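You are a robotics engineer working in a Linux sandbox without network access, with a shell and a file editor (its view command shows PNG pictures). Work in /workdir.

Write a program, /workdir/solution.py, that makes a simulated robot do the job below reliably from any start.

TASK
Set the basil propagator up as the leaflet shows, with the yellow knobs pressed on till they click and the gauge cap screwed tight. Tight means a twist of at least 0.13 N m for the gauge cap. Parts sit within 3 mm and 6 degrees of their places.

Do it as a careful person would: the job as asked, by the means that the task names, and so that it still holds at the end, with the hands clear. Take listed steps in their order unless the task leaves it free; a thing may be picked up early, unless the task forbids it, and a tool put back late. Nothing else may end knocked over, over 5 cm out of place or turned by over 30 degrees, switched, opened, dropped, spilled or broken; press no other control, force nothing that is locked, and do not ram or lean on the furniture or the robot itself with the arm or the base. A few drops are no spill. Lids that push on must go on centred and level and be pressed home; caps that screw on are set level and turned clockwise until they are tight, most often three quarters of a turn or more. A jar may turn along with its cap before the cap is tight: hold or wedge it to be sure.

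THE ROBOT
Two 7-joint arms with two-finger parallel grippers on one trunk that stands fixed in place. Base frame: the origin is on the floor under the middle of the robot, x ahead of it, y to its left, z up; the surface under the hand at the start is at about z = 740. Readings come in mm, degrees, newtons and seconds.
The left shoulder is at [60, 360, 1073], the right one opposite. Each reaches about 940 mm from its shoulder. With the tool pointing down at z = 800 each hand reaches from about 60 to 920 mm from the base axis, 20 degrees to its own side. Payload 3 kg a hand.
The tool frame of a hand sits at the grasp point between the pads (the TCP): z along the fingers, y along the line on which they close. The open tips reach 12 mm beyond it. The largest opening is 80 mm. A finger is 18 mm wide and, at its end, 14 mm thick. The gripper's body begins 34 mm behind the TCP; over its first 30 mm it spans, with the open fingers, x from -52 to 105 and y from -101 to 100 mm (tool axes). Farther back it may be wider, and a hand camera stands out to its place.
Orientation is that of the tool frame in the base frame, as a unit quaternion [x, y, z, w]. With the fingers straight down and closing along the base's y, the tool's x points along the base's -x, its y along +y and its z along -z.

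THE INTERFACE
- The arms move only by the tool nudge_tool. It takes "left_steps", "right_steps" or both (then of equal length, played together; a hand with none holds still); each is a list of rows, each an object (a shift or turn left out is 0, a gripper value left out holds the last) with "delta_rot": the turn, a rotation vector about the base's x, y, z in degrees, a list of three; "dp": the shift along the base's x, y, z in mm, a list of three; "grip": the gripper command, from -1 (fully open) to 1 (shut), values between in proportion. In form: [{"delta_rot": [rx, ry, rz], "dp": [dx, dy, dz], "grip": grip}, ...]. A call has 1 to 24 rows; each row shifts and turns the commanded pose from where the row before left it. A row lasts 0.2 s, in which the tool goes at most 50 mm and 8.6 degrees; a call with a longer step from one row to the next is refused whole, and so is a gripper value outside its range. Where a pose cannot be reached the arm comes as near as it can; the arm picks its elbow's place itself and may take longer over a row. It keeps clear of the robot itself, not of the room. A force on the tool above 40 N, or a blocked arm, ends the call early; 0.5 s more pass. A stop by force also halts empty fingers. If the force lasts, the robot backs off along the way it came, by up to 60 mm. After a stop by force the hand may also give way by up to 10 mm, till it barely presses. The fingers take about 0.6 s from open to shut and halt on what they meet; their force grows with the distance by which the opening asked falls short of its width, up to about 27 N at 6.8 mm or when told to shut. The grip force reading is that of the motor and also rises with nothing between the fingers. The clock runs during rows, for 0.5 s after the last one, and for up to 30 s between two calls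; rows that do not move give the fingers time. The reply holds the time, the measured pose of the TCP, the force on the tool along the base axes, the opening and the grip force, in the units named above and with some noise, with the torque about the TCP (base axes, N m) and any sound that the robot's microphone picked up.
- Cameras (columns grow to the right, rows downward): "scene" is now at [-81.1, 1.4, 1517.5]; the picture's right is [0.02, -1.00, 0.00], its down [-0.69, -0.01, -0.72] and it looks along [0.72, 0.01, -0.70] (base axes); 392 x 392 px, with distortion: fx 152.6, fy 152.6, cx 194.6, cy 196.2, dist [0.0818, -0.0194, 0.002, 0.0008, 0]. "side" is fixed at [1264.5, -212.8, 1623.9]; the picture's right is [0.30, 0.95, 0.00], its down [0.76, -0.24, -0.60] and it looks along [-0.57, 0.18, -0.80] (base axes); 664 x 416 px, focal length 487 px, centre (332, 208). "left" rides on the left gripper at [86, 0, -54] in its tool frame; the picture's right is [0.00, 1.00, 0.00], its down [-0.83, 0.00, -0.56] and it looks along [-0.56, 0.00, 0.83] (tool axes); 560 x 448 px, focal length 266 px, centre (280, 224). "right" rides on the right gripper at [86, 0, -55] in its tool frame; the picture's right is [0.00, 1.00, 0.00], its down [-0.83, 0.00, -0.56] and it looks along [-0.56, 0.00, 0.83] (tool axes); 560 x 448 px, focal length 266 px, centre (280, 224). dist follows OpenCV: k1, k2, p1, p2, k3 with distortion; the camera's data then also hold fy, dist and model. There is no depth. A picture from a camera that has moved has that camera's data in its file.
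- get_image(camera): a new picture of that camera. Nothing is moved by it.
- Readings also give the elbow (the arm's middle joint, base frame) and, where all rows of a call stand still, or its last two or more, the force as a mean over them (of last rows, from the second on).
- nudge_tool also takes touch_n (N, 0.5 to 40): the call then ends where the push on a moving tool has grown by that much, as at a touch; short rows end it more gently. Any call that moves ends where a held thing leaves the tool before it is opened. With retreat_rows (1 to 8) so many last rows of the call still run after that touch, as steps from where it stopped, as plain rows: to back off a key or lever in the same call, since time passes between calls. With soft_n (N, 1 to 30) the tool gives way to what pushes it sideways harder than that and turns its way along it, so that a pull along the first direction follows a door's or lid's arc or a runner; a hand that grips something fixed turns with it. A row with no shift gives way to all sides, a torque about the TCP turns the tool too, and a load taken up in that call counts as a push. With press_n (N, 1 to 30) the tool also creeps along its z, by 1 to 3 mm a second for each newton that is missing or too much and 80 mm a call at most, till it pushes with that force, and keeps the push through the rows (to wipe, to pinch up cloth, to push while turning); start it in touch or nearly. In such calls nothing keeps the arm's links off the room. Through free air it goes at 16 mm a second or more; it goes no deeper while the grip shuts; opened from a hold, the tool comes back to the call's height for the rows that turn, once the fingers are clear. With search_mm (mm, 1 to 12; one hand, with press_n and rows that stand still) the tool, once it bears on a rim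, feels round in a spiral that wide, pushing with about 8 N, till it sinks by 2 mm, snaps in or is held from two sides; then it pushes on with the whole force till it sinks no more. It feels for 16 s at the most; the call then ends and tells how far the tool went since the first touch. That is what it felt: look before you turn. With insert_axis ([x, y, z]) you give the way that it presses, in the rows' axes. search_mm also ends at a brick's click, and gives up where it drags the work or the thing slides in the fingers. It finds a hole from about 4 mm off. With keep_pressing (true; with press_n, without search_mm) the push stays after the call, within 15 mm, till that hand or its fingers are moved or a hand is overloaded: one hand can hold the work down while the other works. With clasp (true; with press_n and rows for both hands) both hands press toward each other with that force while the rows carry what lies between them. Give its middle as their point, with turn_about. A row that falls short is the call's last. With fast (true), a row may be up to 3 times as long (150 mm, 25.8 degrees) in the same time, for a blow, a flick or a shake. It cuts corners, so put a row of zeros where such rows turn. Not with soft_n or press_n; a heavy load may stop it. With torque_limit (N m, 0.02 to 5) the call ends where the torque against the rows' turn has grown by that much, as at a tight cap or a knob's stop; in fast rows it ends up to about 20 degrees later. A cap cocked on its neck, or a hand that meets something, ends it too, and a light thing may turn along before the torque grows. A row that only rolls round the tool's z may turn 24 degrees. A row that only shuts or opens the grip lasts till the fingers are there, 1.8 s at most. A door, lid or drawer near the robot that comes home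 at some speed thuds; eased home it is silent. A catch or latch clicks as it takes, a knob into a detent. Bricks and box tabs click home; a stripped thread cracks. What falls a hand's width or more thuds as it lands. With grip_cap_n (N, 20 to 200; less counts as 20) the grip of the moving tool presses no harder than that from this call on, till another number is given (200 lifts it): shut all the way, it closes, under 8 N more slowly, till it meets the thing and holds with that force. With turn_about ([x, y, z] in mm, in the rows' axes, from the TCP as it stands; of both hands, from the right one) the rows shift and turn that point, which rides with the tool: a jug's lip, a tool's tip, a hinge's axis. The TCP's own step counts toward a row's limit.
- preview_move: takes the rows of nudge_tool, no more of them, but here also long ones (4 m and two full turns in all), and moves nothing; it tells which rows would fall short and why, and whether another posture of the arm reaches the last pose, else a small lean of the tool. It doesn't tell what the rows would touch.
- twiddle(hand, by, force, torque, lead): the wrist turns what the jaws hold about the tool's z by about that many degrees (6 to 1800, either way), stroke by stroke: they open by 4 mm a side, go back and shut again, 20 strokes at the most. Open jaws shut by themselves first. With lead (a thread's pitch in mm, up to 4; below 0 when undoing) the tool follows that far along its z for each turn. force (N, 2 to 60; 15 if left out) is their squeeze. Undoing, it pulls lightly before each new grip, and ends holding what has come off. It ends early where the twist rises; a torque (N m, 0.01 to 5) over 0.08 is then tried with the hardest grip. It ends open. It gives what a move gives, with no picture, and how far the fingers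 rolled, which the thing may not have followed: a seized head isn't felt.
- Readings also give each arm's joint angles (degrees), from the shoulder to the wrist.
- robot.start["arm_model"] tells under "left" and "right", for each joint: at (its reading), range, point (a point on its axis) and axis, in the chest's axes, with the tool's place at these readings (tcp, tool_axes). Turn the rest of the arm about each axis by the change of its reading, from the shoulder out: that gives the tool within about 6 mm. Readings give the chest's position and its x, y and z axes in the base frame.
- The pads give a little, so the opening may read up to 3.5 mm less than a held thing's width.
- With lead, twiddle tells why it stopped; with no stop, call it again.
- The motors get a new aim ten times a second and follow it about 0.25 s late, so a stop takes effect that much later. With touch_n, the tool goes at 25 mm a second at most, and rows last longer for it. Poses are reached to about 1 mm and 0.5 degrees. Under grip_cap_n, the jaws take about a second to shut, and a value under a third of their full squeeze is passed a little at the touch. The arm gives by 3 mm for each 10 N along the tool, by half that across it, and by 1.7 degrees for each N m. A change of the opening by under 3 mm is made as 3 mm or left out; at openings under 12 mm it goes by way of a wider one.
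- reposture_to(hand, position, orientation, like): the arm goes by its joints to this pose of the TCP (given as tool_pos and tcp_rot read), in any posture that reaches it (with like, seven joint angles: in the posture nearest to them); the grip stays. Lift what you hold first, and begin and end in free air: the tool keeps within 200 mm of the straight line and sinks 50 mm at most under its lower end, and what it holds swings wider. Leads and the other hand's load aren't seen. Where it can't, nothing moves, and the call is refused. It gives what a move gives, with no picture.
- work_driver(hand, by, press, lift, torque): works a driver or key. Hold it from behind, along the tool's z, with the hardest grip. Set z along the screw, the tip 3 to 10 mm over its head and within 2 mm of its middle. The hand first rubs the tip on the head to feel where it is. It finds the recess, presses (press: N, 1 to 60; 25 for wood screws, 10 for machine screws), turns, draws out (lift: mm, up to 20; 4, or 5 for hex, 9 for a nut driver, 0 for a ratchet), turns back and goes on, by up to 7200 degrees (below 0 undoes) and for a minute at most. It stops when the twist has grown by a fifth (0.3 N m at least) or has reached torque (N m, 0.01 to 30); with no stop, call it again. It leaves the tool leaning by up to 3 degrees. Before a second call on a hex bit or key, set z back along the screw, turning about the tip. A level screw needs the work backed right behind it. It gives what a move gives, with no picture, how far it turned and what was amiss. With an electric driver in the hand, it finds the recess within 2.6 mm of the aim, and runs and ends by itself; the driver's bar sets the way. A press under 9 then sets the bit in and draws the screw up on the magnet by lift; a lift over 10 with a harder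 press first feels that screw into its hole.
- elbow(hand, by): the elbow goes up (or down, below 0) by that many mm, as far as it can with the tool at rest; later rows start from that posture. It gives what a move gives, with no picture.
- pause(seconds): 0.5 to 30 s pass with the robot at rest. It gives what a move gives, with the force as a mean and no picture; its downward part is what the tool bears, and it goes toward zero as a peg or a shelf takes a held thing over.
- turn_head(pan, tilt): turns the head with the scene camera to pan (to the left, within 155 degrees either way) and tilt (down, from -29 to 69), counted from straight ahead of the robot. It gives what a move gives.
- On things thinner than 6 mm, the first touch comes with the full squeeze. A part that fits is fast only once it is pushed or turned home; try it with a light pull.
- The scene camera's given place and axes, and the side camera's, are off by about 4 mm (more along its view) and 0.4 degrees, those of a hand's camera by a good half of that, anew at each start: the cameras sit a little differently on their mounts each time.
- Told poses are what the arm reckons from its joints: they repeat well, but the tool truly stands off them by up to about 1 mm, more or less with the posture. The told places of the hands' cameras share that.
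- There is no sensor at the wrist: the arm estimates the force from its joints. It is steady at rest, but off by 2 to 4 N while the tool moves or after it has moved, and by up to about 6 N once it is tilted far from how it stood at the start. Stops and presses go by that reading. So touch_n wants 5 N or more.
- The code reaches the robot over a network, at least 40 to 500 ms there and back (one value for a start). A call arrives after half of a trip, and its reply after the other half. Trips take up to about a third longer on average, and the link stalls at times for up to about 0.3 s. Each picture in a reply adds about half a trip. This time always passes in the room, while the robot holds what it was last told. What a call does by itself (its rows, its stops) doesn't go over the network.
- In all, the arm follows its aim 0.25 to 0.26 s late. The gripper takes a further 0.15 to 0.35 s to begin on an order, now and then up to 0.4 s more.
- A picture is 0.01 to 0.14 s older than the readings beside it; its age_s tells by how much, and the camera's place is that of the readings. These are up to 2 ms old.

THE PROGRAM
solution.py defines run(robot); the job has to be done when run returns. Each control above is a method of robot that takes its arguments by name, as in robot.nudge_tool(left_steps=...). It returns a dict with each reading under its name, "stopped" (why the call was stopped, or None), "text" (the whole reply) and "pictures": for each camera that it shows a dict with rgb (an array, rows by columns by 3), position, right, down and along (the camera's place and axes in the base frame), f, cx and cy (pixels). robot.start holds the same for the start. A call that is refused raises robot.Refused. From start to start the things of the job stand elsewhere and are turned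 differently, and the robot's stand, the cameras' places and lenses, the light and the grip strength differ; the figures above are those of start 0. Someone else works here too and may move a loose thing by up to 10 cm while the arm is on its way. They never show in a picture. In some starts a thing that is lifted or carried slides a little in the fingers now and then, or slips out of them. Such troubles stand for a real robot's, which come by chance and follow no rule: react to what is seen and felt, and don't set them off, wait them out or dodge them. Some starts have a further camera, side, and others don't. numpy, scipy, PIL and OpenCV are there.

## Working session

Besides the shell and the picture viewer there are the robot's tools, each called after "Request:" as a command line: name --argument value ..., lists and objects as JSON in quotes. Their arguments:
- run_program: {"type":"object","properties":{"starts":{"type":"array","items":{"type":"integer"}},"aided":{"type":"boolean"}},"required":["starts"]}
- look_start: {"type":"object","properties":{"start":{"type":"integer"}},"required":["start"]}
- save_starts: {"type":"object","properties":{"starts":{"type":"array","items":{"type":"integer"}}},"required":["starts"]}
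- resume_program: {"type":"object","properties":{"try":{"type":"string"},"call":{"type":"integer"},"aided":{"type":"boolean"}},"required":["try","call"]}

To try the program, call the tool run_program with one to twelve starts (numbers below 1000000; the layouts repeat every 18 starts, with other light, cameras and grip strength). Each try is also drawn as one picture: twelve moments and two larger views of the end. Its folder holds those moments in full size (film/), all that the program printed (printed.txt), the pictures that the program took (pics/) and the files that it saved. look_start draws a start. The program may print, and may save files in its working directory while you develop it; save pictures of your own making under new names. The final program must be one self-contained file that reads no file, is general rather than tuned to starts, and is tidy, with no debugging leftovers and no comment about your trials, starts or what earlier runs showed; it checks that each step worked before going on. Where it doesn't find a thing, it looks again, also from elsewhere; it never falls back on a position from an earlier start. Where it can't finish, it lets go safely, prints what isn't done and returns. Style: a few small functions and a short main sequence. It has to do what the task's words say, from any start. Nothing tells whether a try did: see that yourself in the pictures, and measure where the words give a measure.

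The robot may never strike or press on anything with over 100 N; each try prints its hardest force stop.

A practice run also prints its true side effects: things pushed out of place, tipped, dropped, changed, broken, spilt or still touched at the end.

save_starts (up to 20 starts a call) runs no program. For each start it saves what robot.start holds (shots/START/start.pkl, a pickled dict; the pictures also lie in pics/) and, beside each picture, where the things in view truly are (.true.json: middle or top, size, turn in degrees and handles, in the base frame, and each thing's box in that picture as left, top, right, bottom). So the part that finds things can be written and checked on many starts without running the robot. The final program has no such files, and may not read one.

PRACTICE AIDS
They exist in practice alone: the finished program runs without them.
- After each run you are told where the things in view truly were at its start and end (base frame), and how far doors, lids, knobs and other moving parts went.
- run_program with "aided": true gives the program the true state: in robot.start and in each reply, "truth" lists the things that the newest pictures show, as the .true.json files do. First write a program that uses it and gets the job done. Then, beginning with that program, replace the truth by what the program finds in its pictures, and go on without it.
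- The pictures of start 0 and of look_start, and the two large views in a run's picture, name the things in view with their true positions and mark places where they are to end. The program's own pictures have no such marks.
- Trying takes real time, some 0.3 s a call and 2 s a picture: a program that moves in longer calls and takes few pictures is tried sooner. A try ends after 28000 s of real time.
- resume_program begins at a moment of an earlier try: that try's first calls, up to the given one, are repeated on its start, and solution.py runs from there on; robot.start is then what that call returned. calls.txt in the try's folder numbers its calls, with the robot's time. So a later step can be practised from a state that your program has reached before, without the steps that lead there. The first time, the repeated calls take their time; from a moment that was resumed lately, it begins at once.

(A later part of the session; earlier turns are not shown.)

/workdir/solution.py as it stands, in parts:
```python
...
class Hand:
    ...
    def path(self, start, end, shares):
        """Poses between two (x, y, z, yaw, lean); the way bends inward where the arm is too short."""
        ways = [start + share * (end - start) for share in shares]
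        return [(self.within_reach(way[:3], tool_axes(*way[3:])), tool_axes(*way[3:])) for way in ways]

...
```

```bash
cd /workdir; ls runs/037_start1008 runs/037_start1008/film; head -c 1500 runs/037_start1008/calls.txt; echo; tail -n 30 runs/037_start1008/calls.txt | cut -c1-260; cat runs/037_start1008/printed.txt
```

```text
runs/037_start1008:
calls.txt
film
film.png
pics
printed.txt
solution.py

runs/037_start1008/film:
00_0s.png
01_40s.png
02_74s.png
03_132s.png
04_192s.png
05_269s.png
06_402s.png
07_560s.png
08_799s.png
09_987s.png
10_1153s.png
11_1305s.png
1 1.8 s nudge_tool
2 3.1 s pause
3 3.2 s get_image
4 5.8 s nudge_tool
5 7.0 s pause
6 7.2 s get_image
7 11.7 s nudge_tool
8 12.7 s nudge_tool
9 14.0 s pause
10 14.1 s get_image
11 15.3 s nudge_tool
12 18.9 s nudge_tool
13 20.0 s nudge_tool
14 21.4 s pause
15 21.5 s get_image
16 22.7 s nudge_tool
17 26.4 s nudge_tool
18 27.4 s nudge_tool
19 28.7 s pause
20 28.8 s get_image
21 30.4 s nudge_tool
22 34.7 s nudge_tool
23 36.3 s nudge_tool
24 37.6 s pause
25 37.7 s get_image
26 39.9 s nudge_tool
27 41.1 s pause
28 41.3 s get_image
29 45.5 s nudge_tool
30 46.7 s pause
31 46.9 s get_image
32 49.3 s nudge_tool
33 51.0 s nudge_tool
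34 52.2 s nudge_tool
35 53.5 s pause
36 53.6 s get_image
37 55.0 s nudge_tool
38 56.9 s nudge_tool
39 59.3 s nudge_tool
40 60.6 s pause
41 60.7 s get_image
42 62.9 s nudge_tool
43 64.1 s pause
44 64.2 s get_image
45 67.8 s nudge_tool
46 69.0 s pause
47 69.2 s get_image
48 71.1 s nudge_tool
49 72.9 s nudge_tool
50 74.2 s nudge_tool
51 75.4 s pause
52 75.6 s get_image
53 78.9 s nudge_tool
54 80.2 s nudge_tool
55 85.6 s nudge_tool
56 87.5 s nudge_tool
57 88.7 s nudge_tool
58 89.8 s nudge_tool
59 92.7 s nudge_tool
60 97.3 s nudge_tool
61 98.6 s pause
62 98.7 s get_image
63 100.9 s nudge_tool
64 102.1 s pause
65 102.2 s get_image
66 106.7 s nudge_tool
67 108.0 s pause
68 108.1 s get_image
69 113.0 s nudge_tool
70 117.5 s nudge_tool
71 118.7 s pause
72 118.9 s get_image
73 124.0 s nudge_tool
74 125.3 s pause
75 125.4 s get_image
76 126.9 s nudge_tool
77 130.5 s nu
743 1266.0 s nudge_tool
744 1268.1 s nudge_tool
745 1272.3 s nudge_tool
746 1273.2 s nudge_tool
747 1274.1 s nudge_tool
748 1275.3 s pause
749 1275.5 s get_image
750 1276.9 s nudge_tool
751 1278.1 s pause
752 1278.2 s get_image
753 1279.5 s nudge_tool
754 1284.0 s nudge_tool
755 1285.3 s nudge_tool
756 1286.5 s nudge_tool
757 1287.4 s nudge_tool
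758 1288.6 s pause
759 1288.8 s get_image
760 1290.6 s nudge_tool
761 1291.8 s pause
762 1292.0 s get_image
763 1293.5 s nudge_tool
764 1294.8 s pause
765 1294.9 s get_image
766 1296.7 s nudge_tool
767 1298.0 s pause
768 1298.1 s get_image
769 1299.7 s nudge_tool
770 1301.0 s pause
771 1301.1 s get_image
772 1305.1 s nudge_tool
Trouble: the tank is not where it was seen.
The propagator is set up.
```

View /workdir/runs/037_start1008/film.png

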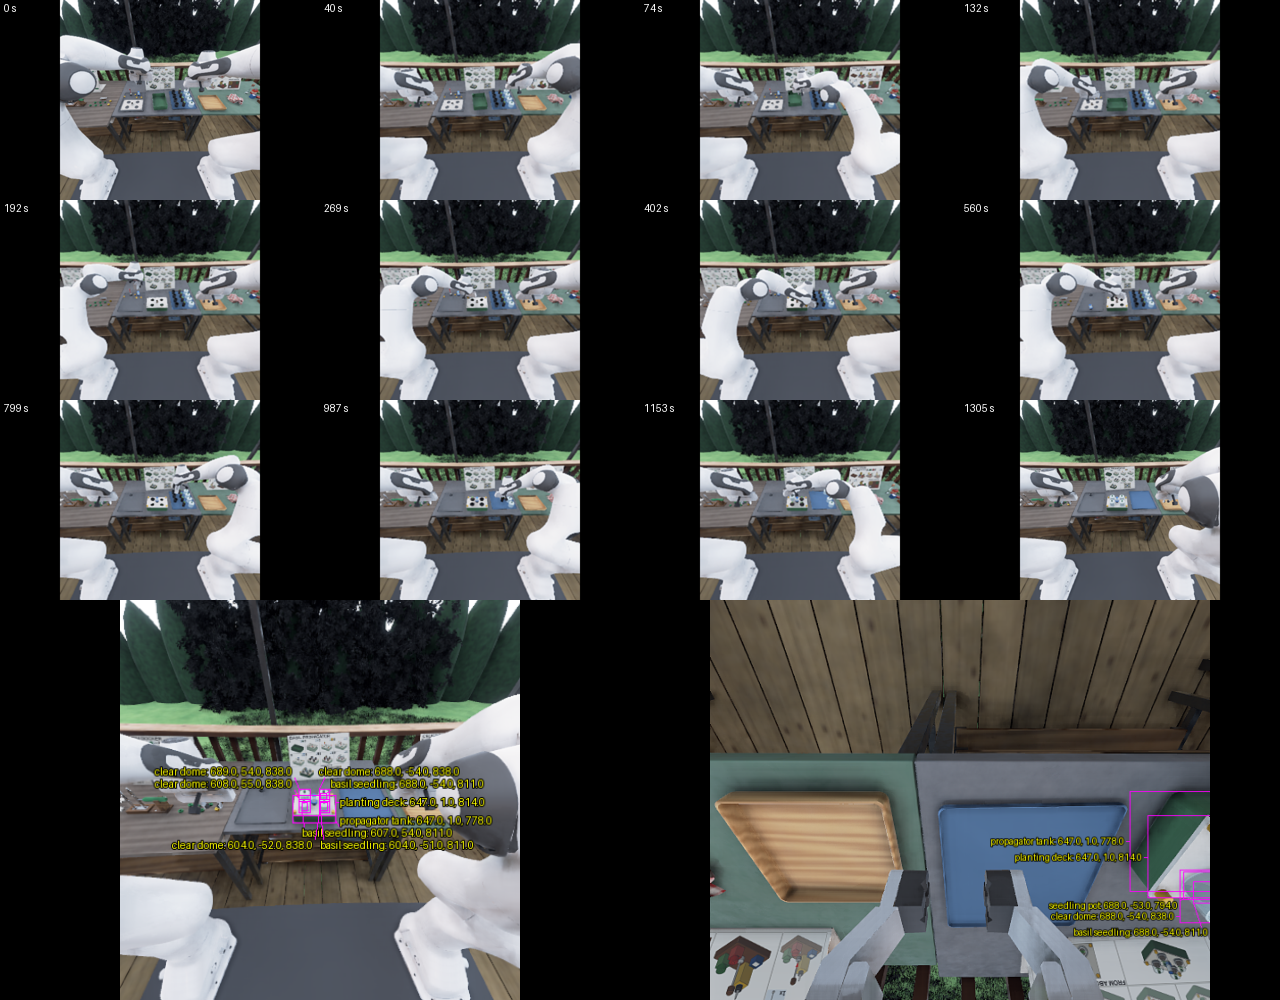

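```bash
cd /workdir; ls runs/037_start1008/pics | tail -12; ls runs/037_start1008/pics | wc -l; grep -n "def \|^class " solution.py | sed -n 1,200p | cut -c1-110
```

```text
809_right.json
809_right.png
817_right.json
817_right.png
820_right.json
820_right.png
823_right.json
823_right.png
826_right.json
826_right.png
829_right.json
829_right.png
300
24:class Trouble(Exception):
28:def require(condition, trouble):
33:def turn(x=0.0, y=0.0, z=0.0):
37:def pose_at(x, y, z, yaw=0.0):
41:def axes_of(pose):
45:def direction(vector):
49:def tipped(tilt, heading):
54:def pose_of(position, axes):
60:def tilt_of(pose):
64:def upright(pose):
68:def placed(points, pose):
73:def apart(a, b):
77:def wrap(angle, period=360.0):
88:def ring(radius, z, x=0.0, y=0.0):
93:def corners(x, y):
97:def oblong(length, width, radius, z):
102:class Piece:
110:class Part:
122:class Thing:
175:def points_of(part):
179:def lowest(part, pose):
183:def middle(part, pose):
187:def hold_on(part, pose):
192:def tipping_angle(part):
197:def resting(part, axes, spot):
203:def squashed(part, width):
215:def finger_points(opening):
222:class View:
225:    def __init__(self, picture, tcp, axes, opening, mount):
236:    def cover(self, bodies):
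242:    def without(self, things):
249:    def project(self, points, mount=None):
256:    def shade(self, colour):
260:def sample(image, pixels, order=1):
264:def contour(body, flat):
276:def outline(view, part, pose):
296:def find_edges(view, part, pose, reach):
312:def fit(views, part, pose, slack, reach=6, mount_slack=np.zeros(6)):
326:        def misses(v):
344:def shows(view, part, pose):
349:def candidates(views, part, z, area, count):
378:def detect(views, part, z, area, count=1):
389:def guesses(view, part, tilt, area, floor):
401:def locate(views, part, area, floor):
403:    def evidence(pose, share=None):
429:def tool_axes(yaw, lean):
434:def short_rows(row):
440:class Hand:
443:    def __init__(self, robot, side):
450:    def read(self, name):
454:    def tcp(self):
458:    def axes(self):
462:    def opening(self):
465:    def heading(self, point):
468:    def bearing(self, axes=None):
473:    def unwound(self, yaw, point):
477:    def spare_reach(self, point, axes):
483:    def within_reach(self, point, axes, margin=-4):
486:    def yaws(self, point, step=10):
490:    def note(self, reading):
498:    def run(self, rows, **options):
506:    def rows(self, path):
512:    def path(self, start, end, shares):
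517:    def stages(self, end):
523:    def reaches(self, point, yaw, lean):
531:    def move(self, goal, yaw=None, lean=None, step=40.0, **options):
541:    def go(self, goal, yaw=None, lean=None, step=40.0):
548:    def travel(self, goal, yaw, lean, height=TRAVEL):
557:    def settle(self, goal, within=0.55):
565:    def lower(self, goal, step=4.0):
570:    def press(self, force, rows, **options):
574:    def heard(self, *sounds):
577:    def open_to(self, width):
582:    def centred(self, pose, shift):
586:    def hold(self, part, pose):
591:    def held(self):
595:    def tool_for(self, pose):
600:    def check_load(self):
615:    def look(self):
620:    def look_from(self, camera, yaw=0.0, lean=0.0):
624:    def retire(self):
630:def hand_boxes(opening):
642:def hull_points(part):
648:def obstacle_points(things, near, within=170):
653:def gap_to(points, tcp, axes, opening):
659:def clearance(tcp, axes, opening, points, floor):
667:def wrist_fits(hand, tcp, axes, points):
678:def grasp_point(part, pose, axes):
688:def surroundings(pose, things, within):
697:def grasp_headings(hand, part, pose):
707:def grasps(hand, part, pose, lean, things):
727:class Plan:
737:    def axes(self):
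741:def plan_transfer(hand, part, source, target, things):
750:def awkwardness(part, pose, axes, lean):
762:def rescues(hand, part, pose, things):
773:def plan_rescue(hand, part, pose, things):
778:def shoves(hand, thing, way, things, home):
800:def puttings(hand, spot, things):
842:class Job:
845:    def __init__(self, robot):
850:    def seat(self, offset):
853:    def area(self, name):
856:    def on_deck(self):
859:    def missing(self, part):
862:    def wanting(self, part):
865:    def floor(self, point):
868:    def base(self):
871:    def rims(self):
874:    def obstacles(self, *but):
878:def survey(hand, repeat=0):
884:def sort_out(found, wanted):
886:    def best(part, spot):
897:def take_stock(job, hand, views):
913:def around(point, reach):
917:def examine(job, hand, part, spot):
934:def search(job, hand, part):
945:def recount(job, hand, misplaced):
958:def circle_over(hand, pose, height, yaws):
967:def calibrate(hand, deck, things=()):
978:def follow_deck(job, views):
987:def sight(hand, thing, yaw, lean):
1004:def grip(hand, part, pose, width=0.0):
1011:def pinch(hand, part, pose):
1031:def pick(job, hand, thing, plan):
1053:def carry(job, hand, point, yaw, lean):
1060:def let_go(hand):
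1067:def set_deck(hand, goal):
1081:def blocks(poses, points, margin):
1086:def put_down(job, hand, keep_free=()):
1107:def plan_shove(job, hand, thing, ignored=()):
1115:def shove(job, hand, thing):
1131:def free_hand(job, hand):
1139:def attempt(step, job, hand, *args):
1149:def plan_pick(job, hand, thing, target, ignored=()):
1157:def in_the_way(job, hand, thing, seat, plan):
1169:def fetch(job, hand, part, seat):
1192:def line_up(job, hand, offset):
1208:def insert(job, hand, offset):
1220:def bring(job, hand, part, offset):
1234:def at_deck(step, job, hand, *args):
1247:def view_seat(job, hand, part, offset):
1255:def seated(job, hand, part, offset):
1266:def press_home(job, hand, offset):
1279:def grip_cap(job, hand, depth):
1287:def screw_tight(job, hand, offset):
1303:def install(job, hand, part, offset):
1325:def slide_tank(job, hand, tank, goal):
1352:def place_tank(job, hand):
1370:def find_deck(views):
1382:def survey_left(job, hand, repeat):
1394:def take_deck(hand, deck):
1413:def fit_deck(job, hand, repeat):
1434:def mount_deck(job, hand):
1443:def fit_parts(job, hand):
1452:def check_domes(job, hand):
1461:def give_up(job, trouble):
1471:def run(robot):
```

```bash
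cd /workdir; sed -n 1245,1324p solution.py; sed -n 1440,1482p solution.py
python - <<'E'
from PIL import Image, ImageDraw
import glob,os
ims=[]
for s in range(1008,1020):
    fs=sorted(glob.glob(f'runs/037_start{s}/pics/*_right.png'), key=lambda f:int(os.path.basename(f).split('_')[0]))
    im=Image.open(fs[-1]).convert('RGB'); ImageDraw.Draw(im).text((5,5),str(s),fill=(255,255,0)); ims.append(im)
for k in range(2):
    m=Image.new('RGB',(560*3,448*2))
    for i,im in enumerate(ims[6*k:6*k+6]): m.paste(im,(560*(i%3),448*(i//3)))
    m.save(f'v/end{k}.png')
E
```

```text
def view_seat(job, hand, part, offset):
    """A picture from above a seat."""
    hand.travel(np.r_[job.seat(offset)[:2], TRAVEL], hand.yaw, np.clip(hand.lean, -18, 28))
    view = hand.look()
    follow_deck(job, [view.without([Thing(part, job.seat(offset))])])
    return view


def seated(job, hand, part, offset):
    """The pose of the part that stands at or next to a seat, if there is one."""
    view = at_deck(view_seat, job, hand, part, offset)
    seat = job.seat(offset)
    if part is SEEDLING:
        leaves = view.project(placed(np.vstack([ring(r, z) for r in (5, 10) for z in (62, 67)]), seat))
        return seat if np.mean(sample(view.shade('green') / view.level, leaves) > 0.2) > 0.3 else None
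    pose, match = fit([view], {POT: POT_RIM, FLOAT: FLOAT_HEAD}.get(part, part), seat, SHIFT, 8)
    return pose if match > (0.7 if part is POT else 0.35) else None


def press_home(job, hand, offset):
    """Push on the top of a knob that has not clicked yet."""
    for _ in range(3):
        if not hand.heard('snap', 'click'):
            hand.open_to(0)
            follow_deck(job, [hand.look()])
            top = job.seat(offset)[:3] + 15 * UP - hand.axes @ [9 * np.sign(hand.lean), 0, 12]
            hand.settle(top + 12 * UP)
            hand.move(top - 16 * UP, step=2, touch_n=36)
            let_go(hand)
    require(hand.heard('snap', 'click'), 'a knob does not click')


def grip_cap(job, hand, depth):
    """Put the open, upright hand round the cap that stands on the neck."""
    hand.open_to(CAP.width + 12)
    hand.go(np.r_[job.deck[:2], hand.tcp[2]], hand.heading(job.deck) + 30, 0.0)
    follow_deck(job, [hand.look().without([Thing(CAP, job.seat(SEATS[CAP][0]))])])
    hand.settle(grasp_point(CAP, job.seat(SEATS[CAP][0]), FINGERS_DOWN) - depth * UP)


def screw_tight(job, hand, offset):
    """Run the cap down its thread, then tighten it while pressing on it, so that the tank cannot turn along."""
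    grip_cap(job, hand, 0)
    hand.note(hand.robot.twiddle(hand=hand.side, by=1080, force=15, torque=0.08, lead=3))
    stops = []
    while stops[-2:] != [True, True]:
        require(len(stops) < 12, 'the gauge cap does not get tight')
        grip_cap(job, hand, 6)
        hand.open_to(0)
        hand.press(14, [{}] * 5, keep_pressing=True)
        stops.append('torque' in (hand.press(14, [{'delta_rot': [0, 0, -1.5]}] * 24, torque_limit=0.35) or ''))
    let_go(hand)
    pose, match = fit([hand.look()], CAP, job.seat(offset) - pose_at(0, 0, 4), [0.5, 0.5, 4, 0, 0, 0])
    require(match > 0.45 and pose[2] < job.seat(offset)[2] - 2, 'the gauge cap has not gone down its thread')


def install(job, hand, part, offset):
    """Bring a part to its seat, till it is seen to stand there, and fasten it."""
    hand.sounds = ''
    for _ in range(5):
        attempt(bring, job, hand, part, offset)
        pose = seated(job, hand, part, offset)
        if pose is not None and apart(pose, job.seat(offset)) < (2.6 if part in (POT, DOME) else 5):
            break
        recount(job, hand, [] if pose is None else [Thing(part, pose)])
    else:
        raise Trouble(f'the {part.name} could not be brought to its place')
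    if part in (KNOB, CAP):
        at_deck(press_home if part is KNOB else screw_tight, job, hand, offset)
    job.fitted.append((part, offset))


# ---------------------------------------------------------------- the steps

TANK_LOOKOUT = (540, -80, 1020)
TANK_AREA, DECK_AREA = (520, 940, -240, 160), (540, 900, -160, 440)


    raise Trouble('the deck could not be set on the tank')


def fit_parts(job, hand):
    """Fit this hand's parts, kind after kind, the farthest seat first."""
    job.deck = at_deck(lambda *_: calibrate(hand, job.deck, job.on_deck()), job, hand)
    take_stock(job, hand, survey(hand))
    for part in STOCK[hand.side]:
        for offset in sorted(SEATS[part], key=lambda o: -apart(job.seat(o), hand.shoulder)):
            install(job, hand, part, offset)


def check_domes(job, hand):
    """The domes stand loose, so see that none has been knocked aside since it was set down."""
    for offset in SEATS[DOME]:
        pose = seated(job, hand, DOME, offset)
        if pose is None or apart(pose, job.seat(offset)) > 3.5:
            job.fitted.remove((DOME, offset))
            install(job, hand, DOME, offset)


def give_up(job, trouble):
    """Let go safely and tell what is left to do."""
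    for hand in (job.left, job.right):
        with suppress(Trouble, hand.robot.Refused):
            free_hand(job, hand)
            hand.retire()
    parts = [f'{len(job.missing(part))} x {part.name}' for part in SEATS if job.missing(part)]
    print(f'Stopped: {trouble}. Not fitted: {", ".join(["the deck"] * (job.deck is None) + parts) or "nothing"}.')


def run(robot):
    job = Job(robot)
    try:
        mount_deck(job, job.left)
        fit_parts(job, job.left)
        job.left.retire()
        fit_parts(job, job.right)
        check_domes(job, job.right)
        job.right.retire()
        print('The propagator is set up.')
    except (Trouble, robot.Refused) as trouble:
        give_up(job, trouble)
```

View /workdir/v/end0.png

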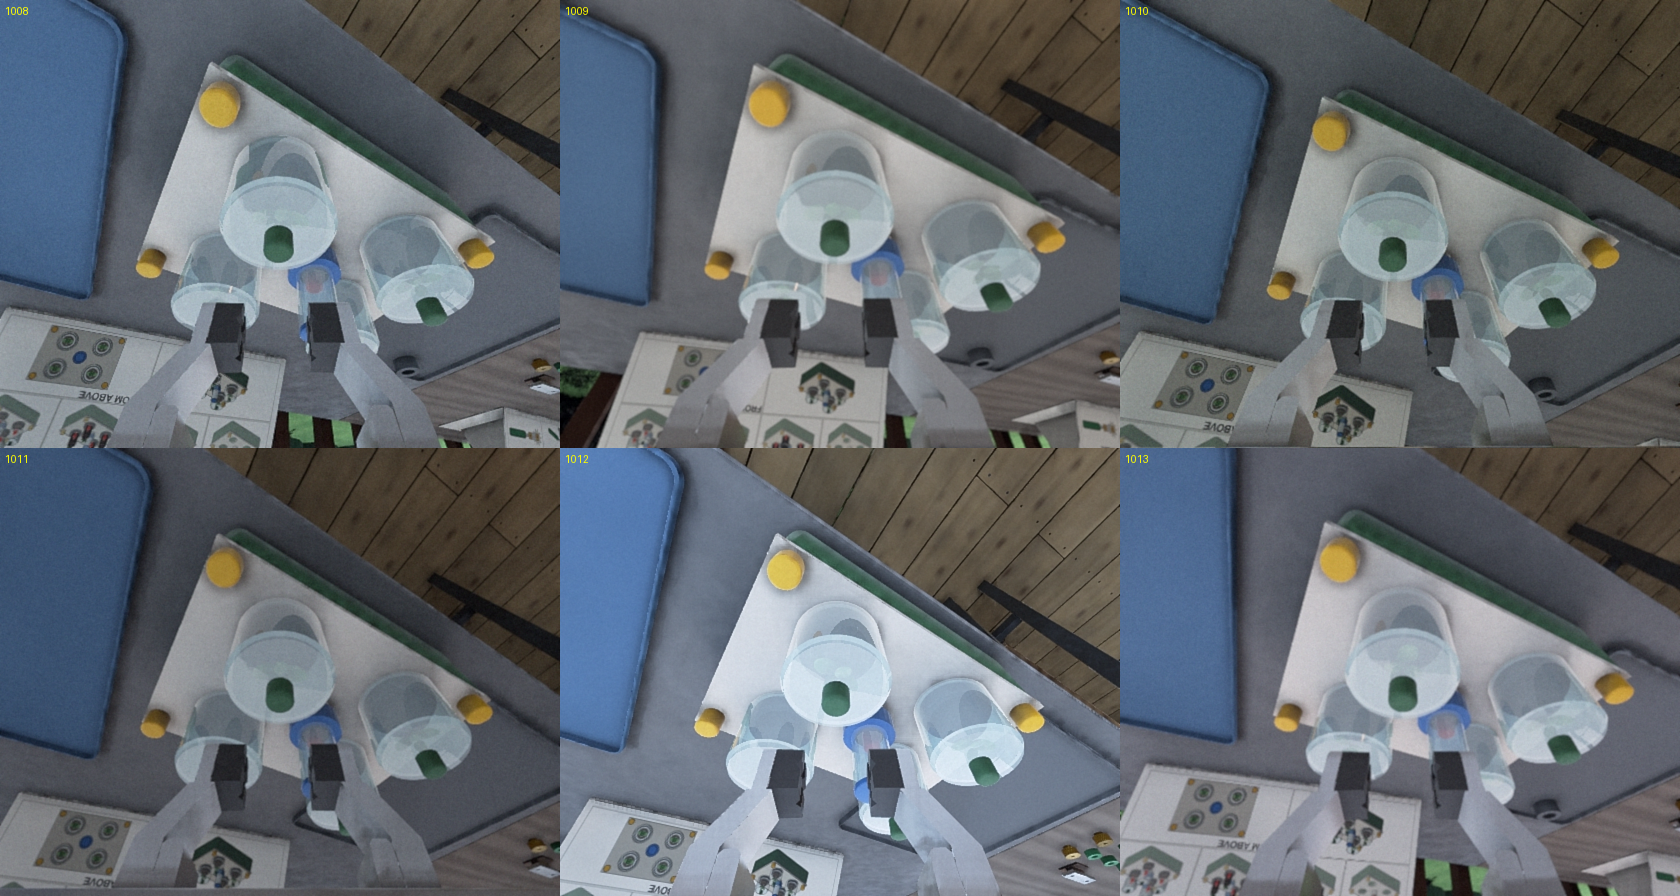

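View /workdir/v/end1.png

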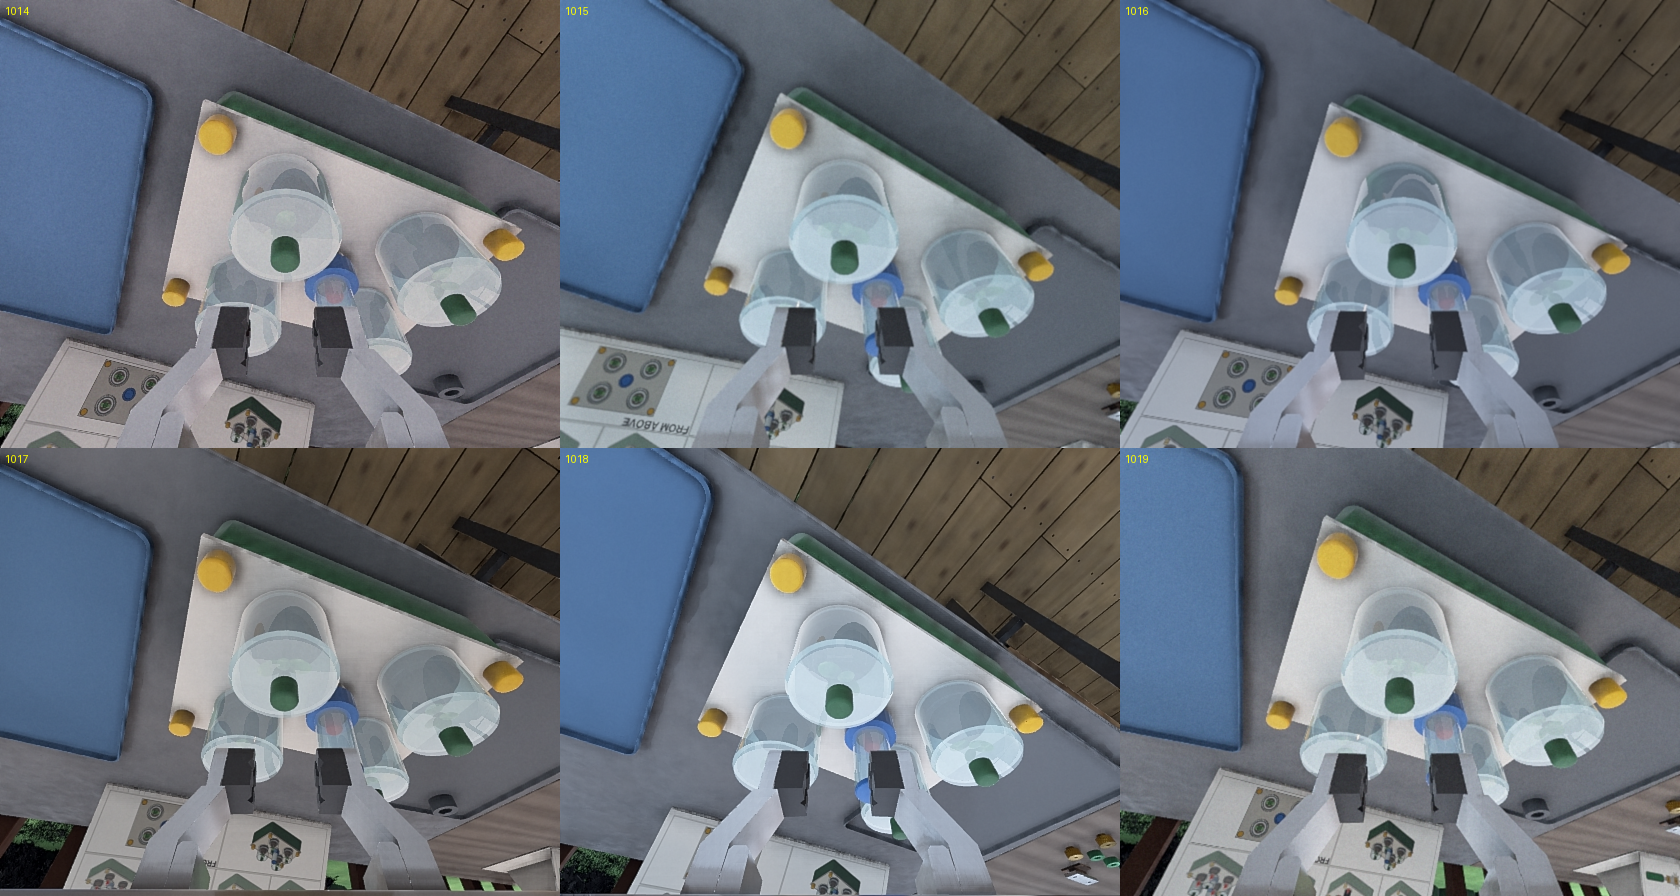

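```bash
cd /workdir; cat > endviews.py <<'E'
"""Montage of the right hand's first close look at the deck (after knobs and cap are on), per start."""
import sys,glob,os,json
from PIL import Image, ImageDraw
run=sys.argv[1]; ims=[]
for d in sorted(glob.glob(f'runs/{run}_start*')):
    n=lambda f:int(os.path.basename(f).split('_')[0])
    last_left=max(n(f) for f in glob.glob(d+'/pics/*_left.png'))
    fs=sorted([f for f in glob.glob(d+'/pics/*_right.png') if n(f)>last_left],key=n)
    im=Image.open(fs[0]).convert('RGB'); ImageDraw.Draw(im).text((5,5),d[-4:],fill=(255,255,0)); ims.append(im.resize((420,336)))
m=Image.new('RGB',(420*4,336*((len(ims)+3)//4)))
for i,im in enumerate(ims): m.paste(im,(420*(i%4),336*(i//4)))
m.save('v/m.png')
E
python endviews.py 037
```

```text
(no output)
```

View /workdir/v/m.png

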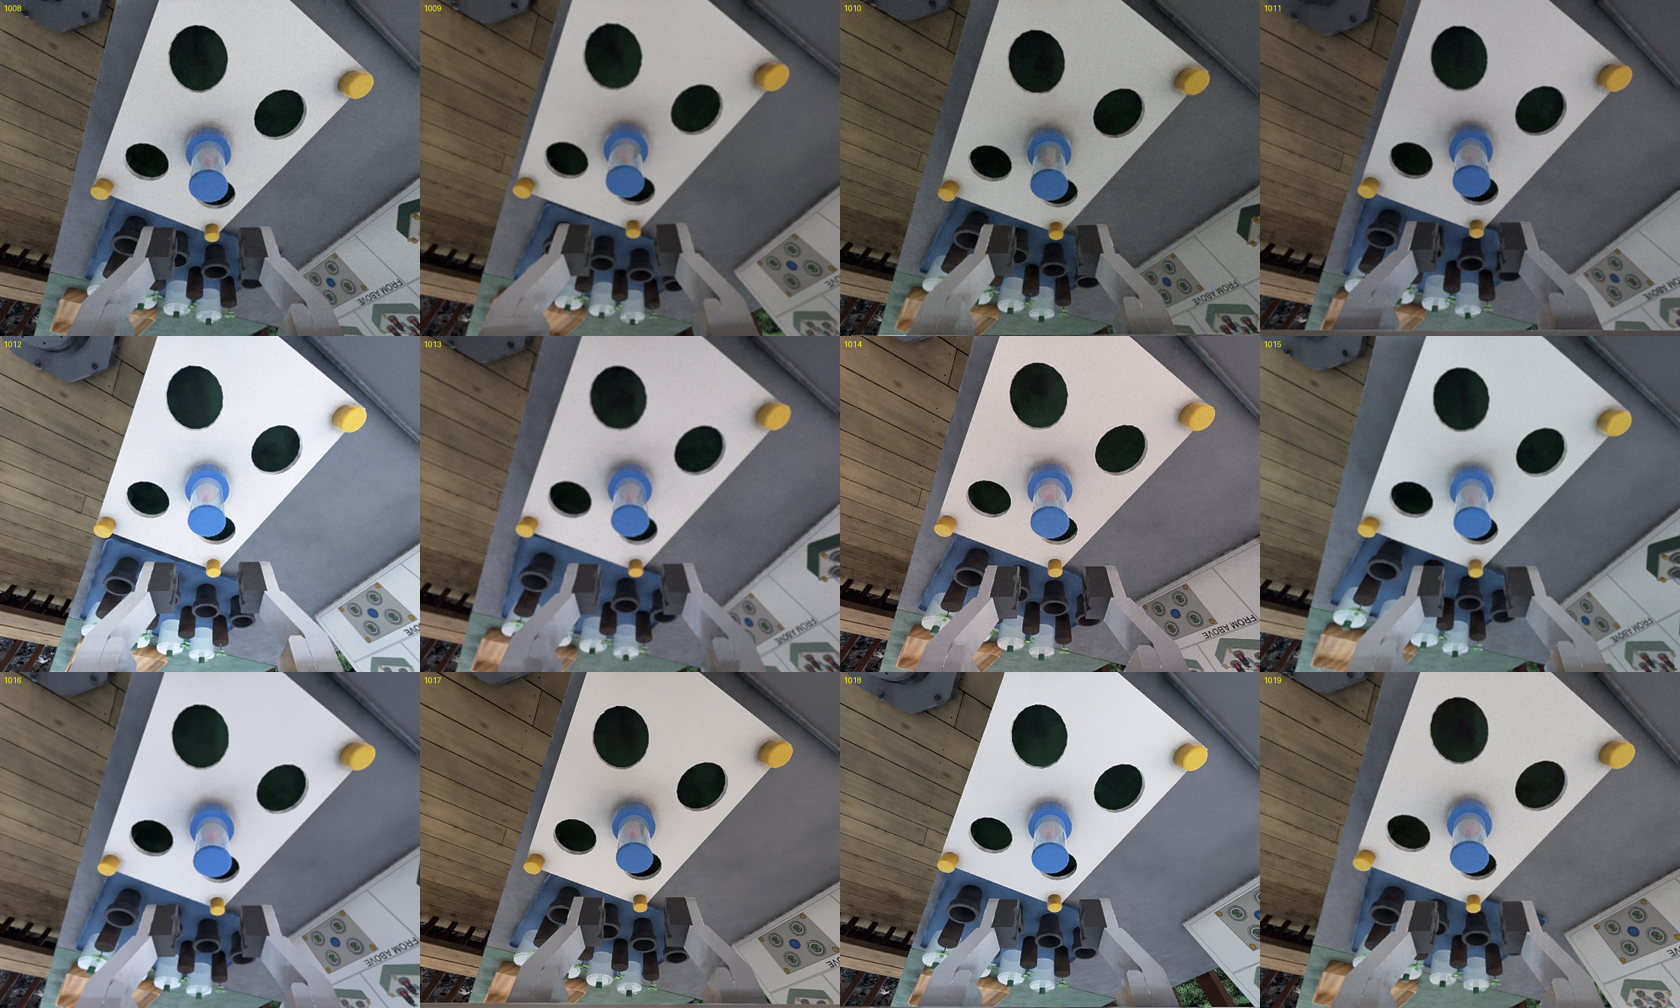

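Request:
run_program --starts '[1020,1021,1022,1023,1024,1025]' --aided false

```text
start 1020: the program ran to its end; ended at 1268 s after 761 calls; force stops 0; side effects: none; picture: runs/038_start1020/film.png
truly, at the start (base frame, mm): propagator tank middle [838.0, -54.0, 778.0], turned -100.0 degrees; planting deck middle [659.0, 237.0, 758.0], turned -89.0 degrees; level float middle [838.0, 290.0, 796.0], turned -89.0 degrees; seedling pot middle [620.0, -258.0, 766.0], turned -92.0 degrees; basil seedling middle [617.0, -340.0, 780.0], turned 178.0 degrees; clear dome middle [615.0, -425.0, 776.0], turned -92.0 degrees; seedling pot middle [698.0, -261.0, 766.0], turned -92.0 degrees; basil seedling middle [695.0, -343.0, 780.0], turned -147.0 degrees; clear dome middle [693.0, -428.0, 776.0], turned -92.0 degrees; seedling pot middle [776.0, -263.0, 766.0], turned -92.0 degrees; basil seedling middle [773.0, -345.0, 780.0], turned -112.0 degrees; clear dome middle [771.0, -430.0, 776.0], turned -92.0 degrees; seedling pot middle [854.0, -266.0, 766.0], turned -92.0 degrees; basil seedling middle [851.0, -348.0, 780.0], turned -77.0 degrees; clear dome middle [849.0, -433.0, 776.0], turned -92.0 degrees; locking knob middle [910.0, 240.0, 747.0], turned -78.0 degrees
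truly, at the end (base frame, mm): propagator tank middle [636.0, -48.0, 778.0], turned -87.0 degrees; planting deck middle [636.0, -49.0, 814.0], turned -87.0 degrees; level float middle [638.0, -48.0, 793.0], turned -127.0 degrees; seedling pot middle [674.0, 6.0, 794.0], turned -31.0 degrees; basil seedling middle [683.0, -100.0, 811.0], turned 169.0 degrees; clear dome middle [597.0, -105.0, 838.0], turned -60.0 degrees; seedling pot middle [681.0, -99.0, 794.0], turned -128.0 degrees; basil seedling middle [674.0, 6.0, 811.0], turned -128.0 degrees; clear dome middle [591.0, 1.0, 838.0], turned -51.0 degrees; seedling pot middle [592.0, 1.0, 794.0], turned -65.0 degrees; basil seedling middle [592.0, 1.0, 811.0], turned -119.0 degrees; clear dome middle [681.0, -99.0, 838.0], turned -63.0 degrees; seedling pot middle [598.0, -105.0, 794.0], turned -113.0 degrees; basil seedling middle [598.0, -104.0, 811.0], turned -62.0 degrees; clear dome middle [674.0, 6.0, 838.0], turned -56.0 degrees; locking knob middle [563.0, 51.0, 814.0], turned -118.0 degrees
The propagator is set up.

start 1021: the program ran to its end; ended at 1164 s after 729 calls; force stops 0; side effects: none; picture: runs/038_start1021/film.png
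truly, at the start (base frame, mm): propagator tank middle [785.0, -24.0, 778.0], turned 174.0 degrees; planting deck middle [648.0, 234.0, 758.0], turned -89.0 degrees; level float middle [827.0, 288.0, 796.0], turned -89.0 degrees; seedling pot middle [619.0, -254.0, 766.0], turned -97.0 degrees; basil seedling middle [609.0, -335.0, 780.0], turned 173.0 degrees; clear dome middle [599.0, -419.0, 776.0], turned -97.0 degrees; seedling pot middle [696.0, -263.0, 766.0], turned -97.0 degrees; basil seedling middle [686.0, -344.0, 780.0], turned -152.0 degrees; clear dome middle [676.0, -429.0, 776.0], turned -97.0 degrees; seedling pot middle [773.0, -272.0, 766.0], turned -97.0 degrees; basil seedling middle [764.0, -354.0, 780.0], turned -117.0 degrees; clear dome middle [753.0, -438.0, 776.0], turned -97.0 degrees; seedling pot middle [851.0, -282.0, 766.0], turned -97.0 degrees; basil seedling middle [841.0, -363.0, 780.0], turned -82.0 degrees; clear dome middle [831.0, -447.0, 776.0], turned -97.0 degrees; locking knob middle [892.0, 259.0, 747.0], turned 36.0 degrees
truly, at the end (base frame, mm): propagator tank middle [618.0, -52.0, 778.0], turned -87.0 degrees; planting deck middle [618.0, -52.0, 814.0], turned -87.0 degrees; level float middle [617.0, -51.0, 793.0], turned -127.0 degrees; seedling pot middle [661.0, -103.0, 794.0], turned -56.0 degrees; basil seedling middle [656.0, 4.0, 811.0], turned -168.0 degrees; clear dome middle [656.0, 3.0, 838.0], turned -59.0 degrees; seedling pot middle [574.0, -1.0, 794.0], turned -61.0 degrees; basil seedling middle [662.0, -103.0, 811.0], turned -160.0 degrees; clear dome middle [662.0, -104.0, 838.0], turned -68.0 degrees; seedling pot middle [579.0, -108.0, 794.0], turned -148.0 degrees; basil seedling middle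 [575.0, -1.0, 811.0], turned -122.0 degrees; clear dome middle [574.0, -1.0, 838.0], turned -55.0 degrees; seedling pot middle [656.0, 4.0, 794.0], turned -111.0 degrees; basil seedling middle [580.0, -108.0, 811.0], turned -66.0 degrees; clear dome middle [579.0, -108.0, 838.0], turned -64.0 degrees; locking knob middle [545.0, 48.0, 814.0], turned 3.0 degrees
The propagator is set up.

start 1022: the program ran to its end; ended at 1361 s after 806 calls; force stops 0; side effects: none; picture: runs/038_start1022/film.png
truly, at the start (base frame, mm): propagator tank middle [694.0, -78.0, 778.0], turned 9.0 degrees; planting deck middle [681.0, 241.0, 758.0], turned -91.0 degrees; level float middle [862.0, 288.0, 796.0], turned -91.0 degrees; seedling pot middle [601.0, -262.0, 766.0], turned -91.0 degrees; basil seedling middle [599.0, -344.0, 780.0], turned 179.0 degrees; clear dome middle [597.0, -429.0, 776.0], turned -91.0 degrees; seedling pot middle [679.0, -264.0, 766.0], turned -91.0 degrees; basil seedling middle [677.0, -346.0, 780.0], turned -146.0 degrees; clear dome middle [675.0, -431.0, 776.0], turned -91.0 degrees; seedling pot middle [757.0, -266.0, 766.0], turned -91.0 degrees; basil seedling middle [755.0, -348.0, 780.0], turned -111.0 degrees; clear dome middle [753.0, -433.0, 776.0], turned -91.0 degrees; seedling pot middle [835.0, -268.0, 766.0], turned -91.0 degrees; basil seedling middle [833.0, -350.0, 780.0], turned -76.0 degrees; clear dome middle [831.0, -435.0, 776.0], turned -91.0 degrees; locking knob middle [896.0, 338.0, 751.0], turned -57.0 degrees
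truly, at the end (base frame, mm): propagator tank middle [634.0, -38.0, 778.0], turned 88.0 degrees; planting deck middle [634.0, -37.0, 814.0], turned -91.0 degrees; level float middle [635.0, -37.0, 793.0], turned -132.0 degrees; seedling pot middle [675.0, -91.0, 794.0], turned -67.0 degrees; basil seedling middle [676.0, 15.0, 811.0], turned -172.0 degrees; clear dome middle [593.0, -89.0, 838.0], turned -57.0 degrees; seedling pot middle [593.0, -90.0, 794.0], turned -143.0 degrees; basil seedling middle [674.0, -91.0, 811.0], turned -164.0 degrees; clear dome middle [596.0, 17.0, 838.0], turned -50.0 degrees; seedling pot middle [595.0, 18.0, 794.0], turned -173.0 degrees; basil seedling middle [595.0, 18.0, 811.0], turned -27.0 degrees; clear dome middle [675.0, -91.0, 838.0], turned -62.0 degrees; seedling pot middle [676.0, 15.0, 794.0], turned -107.0 degrees; basil seedling middle [593.0, -90.0, 811.0], turned -70.0 degrees; clear dome middle [676.0, 15.0, 838.0], turned -55.0 degrees; locking knob middle [569.0, 67.0, 814.0], turned -79.0 degrees
The propagator is set up.

start 1023: the program ran to its end; ended at 1385 s after 832 calls; force stops 0; side effects: none; picture: runs/038_start1023/film.png
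truly, at the start (base frame, mm): propagator tank middle [736.0, -60.0, 778.0], turned 86.0 degrees; planting deck middle [665.0, 237.0, 758.0], turned -87.0 degrees; level float middle [843.0, 295.0, 796.0], turned -87.0 degrees; seedling pot middle [593.0, -273.0, 766.0], turned -91.0 degrees; basil seedling middle [592.0, -355.0, 780.0], turned 179.0 degrees; clear dome middle [591.0, -440.0, 776.0], turned -91.0 degrees; seedling pot middle [671.0, -274.0, 766.0], turned -91.0 degrees; basil seedling middle [670.0, -356.0, 780.0], turned -146.0 degrees; clear dome middle [669.0, -441.0, 776.0], turned -91.0 degrees; seedling pot middle [749.0, -275.0, 766.0], turned -91.0 degrees; basil seedling middle [748.0, -357.0, 780.0], turned -111.0 degrees; clear dome middle [747.0, -442.0, 776.0], turned -91.0 degrees; seedling pot middle [827.0, -276.0, 766.0], turned -91.0 degrees; basil seedling middle [826.0, -358.0, 780.0], turned -76.0 degrees; clear dome middle [825.0, -443.0, 776.0], turned -91.0 degrees; locking knob middle [864.0, 363.0, 751.0], turned 92.0 degrees
truly, at the end (base frame, mm): propagator tank middle [625.0, -47.0, 778.0], turned 89.0 degrees; planting deck middle [625.0, -48.0, 814.0], turned -91.0 degrees; level float middle [625.0, -48.0, 793.0], turned -127.0 degrees; seedling pot middle [665.0, -103.0, 794.0], turned -67.0 degrees; basil seedling middle [667.0, 4.0, 811.0], turned -170.0 degrees; clear dome middle [583.0, -100.0, 838.0], turned -56.0 degrees; seedling pot middle [582.0, -100.0, 794.0], turned -152.0 degrees; basil seedling middle [666.0, -102.0, 811.0], turned -164.0 degrees; clear dome middle [585.0, 5.0, 838.0], turned -48.0 degrees; seedling pot middle [585.0, 6.0, 794.0], turned -113.0 degrees; basil seedling middle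 [585.0, 6.0, 811.0], turned -26.0 degrees; clear dome middle [664.0, -103.0, 838.0], turned -61.0 degrees; seedling pot middle [667.0, 4.0, 794.0], turned -116.0 degrees; basil seedling middle [582.0, -100.0, 811.0], turned -70.0 degrees; clear dome middle [667.0, 5.0, 838.0], turned -53.0 degrees; locking knob middle [695.0, 54.0, 814.0], turned 63.0 degrees
The propagator is set up.

start 1024: the program ran to its end; ended at 1839 s after 961 calls; force stops 0; side effects: none; picture: runs/038_start1024/film.png
truly, at the start (base frame, mm): propagator tank middle [791.0, -49.0, 778.0], turned -16.0 degrees; planting deck middle [684.0, 241.0, 758.0], turned -87.0 degrees; level float middle [861.0, 300.0, 796.0], turned -87.0 degrees; seedling pot middle [609.0, -272.0, 766.0], turned -91.0 degrees; basil seedling middle [607.0, -354.0, 780.0], turned 179.0 degrees; clear dome middle [605.0, -439.0, 776.0], turned -91.0 degrees; seedling pot middle [686.0, -274.0, 766.0], turned -91.0 degrees; basil seedling middle [685.0, -356.0, 780.0], turned -146.0 degrees; clear dome middle [683.0, -441.0, 776.0], turned -91.0 degrees; seedling pot middle [764.0, -275.0, 766.0], turned -91.0 degrees; basil seedling middle [763.0, -357.0, 780.0], turned -111.0 degrees; clear dome middle [761.0, -442.0, 776.0], turned -91.0 degrees; seedling pot middle [842.0, -277.0, 766.0], turned -91.0 degrees; basil seedling middle [841.0, -359.0, 780.0], turned -76.0 degrees; clear dome middle [839.0, -444.0, 776.0], turned -91.0 degrees; locking knob middle [828.0, 370.0, 751.0], turned -85.0 degrees
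truly, at the end (base frame, mm): propagator tank middle [637.0, -44.0, 778.0], turned 90.0 degrees; planting deck middle [638.0, -45.0, 814.0], turned -90.0 degrees; level float middle [637.0, -44.0, 793.0], turned -128.0 degrees; seedling pot middle [679.0, -99.0, 794.0], turned -71.0 degrees; basil seedling middle [679.0, 7.0, 811.0], turned -161.0 degrees; clear dome middle [605.0, -439.0, 776.0], turned -91.0 degrees; seedling pot middle [597.0, 9.0, 794.0], turned -58.0 degrees; basil seedling middle [679.0, -100.0, 811.0], turned -166.0 degrees; clear dome middle [683.0, -441.0, 776.0], turned -91.0 degrees; seedling pot middle [597.0, -98.0, 794.0], turned -152.0 degrees; basil seedling middle [596.0, 9.0, 811.0], turned -126.0 degrees; clear dome middle [679.0, -99.0, 838.0], turned -63.0 degrees; seedling pot middle [679.0, 8.0, 794.0], turned -117.0 degrees; basil seedling middle [596.0, -98.0, 811.0], turned -70.0 degrees; clear dome middle [679.0, 8.0, 838.0], turned -55.0 degrees; locking knob middle [569.0, 59.0, 814.0], turned 155.0 degrees
Trouble: the seedling is not seen in the fingers.
Stopped: the dome could not be brought to its place. Not fitted: 3 x dome.

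start 1025: the program ran to its end; ended at 1596 s after 926 calls; force stops 0; side effects: none; picture: runs/038_start1025/film.png
truly, at the start (base frame, mm): propagator tank middle [782.0, -51.0, 778.0], turned 4.0 degrees; planting deck middle [667.0, 249.0, 758.0], turned -88.0 degrees; level float middle [845.0, 303.0, 796.0], turned -88.0 degrees; seedling pot middle [616.0, -267.0, 766.0], turned -92.0 degrees; basil seedling middle [614.0, -349.0, 780.0], turned 178.0 degrees; clear dome middle [611.0, -434.0, 776.0], turned -92.0 degrees; seedling pot middle [694.0, -269.0, 766.0], turned -92.0 degrees; basil seedling middle [692.0, -351.0, 780.0], turned -147.0 degrees; clear dome middle [689.0, -436.0, 776.0], turned -92.0 degrees; seedling pot middle [772.0, -271.0, 766.0], turned -92.0 degrees; basil seedling middle [770.0, -353.0, 780.0], turned -112.0 degrees; clear dome middle [767.0, -438.0, 776.0], turned -92.0 degrees; seedling pot middle [850.0, -274.0, 766.0], turned -92.0 degrees; basil seedling middle [848.0, -356.0, 780.0], turned -77.0 degrees; clear dome middle [845.0, -440.0, 776.0], turned -92.0 degrees; locking knob middle [870.0, 355.0, 751.0], turned 137.0 degrees
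truly, at the end (base frame, mm): propagator tank middle [635.0, -34.0, 778.0], turned 88.0 degrees; planting deck middle [636.0, -35.0, 814.0], turned -92.0 degrees; level float middle [636.0, -35.0, 793.0], turned -131.0 degrees; seedling pot middle [676.0, -89.0, 794.0], turned -68.0 degrees; basil seedling middle [594.0, -87.0, 811.0], turned 179.0 degrees; clear dome middle [592.0, -87.0, 838.0], turned -57.0 degrees; seedling pot middle [596.0, 19.0, 794.0], turned -114.0 degrees; basil seedling middle [679.0, 17.0, 811.0], turned -136.0 degrees; clear dome middle [595.0, 19.0, 838.0], turned -50.0 degrees; seedling pot middle [593.0, -87.0, 794.0], turned -161.0 degrees; basil seedling middle [676.0, -89.0, 811.0], turned -129.0 degrees; clear dome middle [675.0, -89.0, 838.0], turned -62.0 degrees; seedling pot middle [678.0, 15.0, 794.0], turned -107.0 degrees; basil seedling middle [597.0, 20.0, 811.0], turned 7.0 degrees; clear dome middle [679.0, 16.0, 838.0], turned -54.0 degrees; locking knob middle [570.0, 71.0, 814.0], turned 107.0 degrees
Trouble: the seedling is not seen in the fingers.
The propagator is set up.
```

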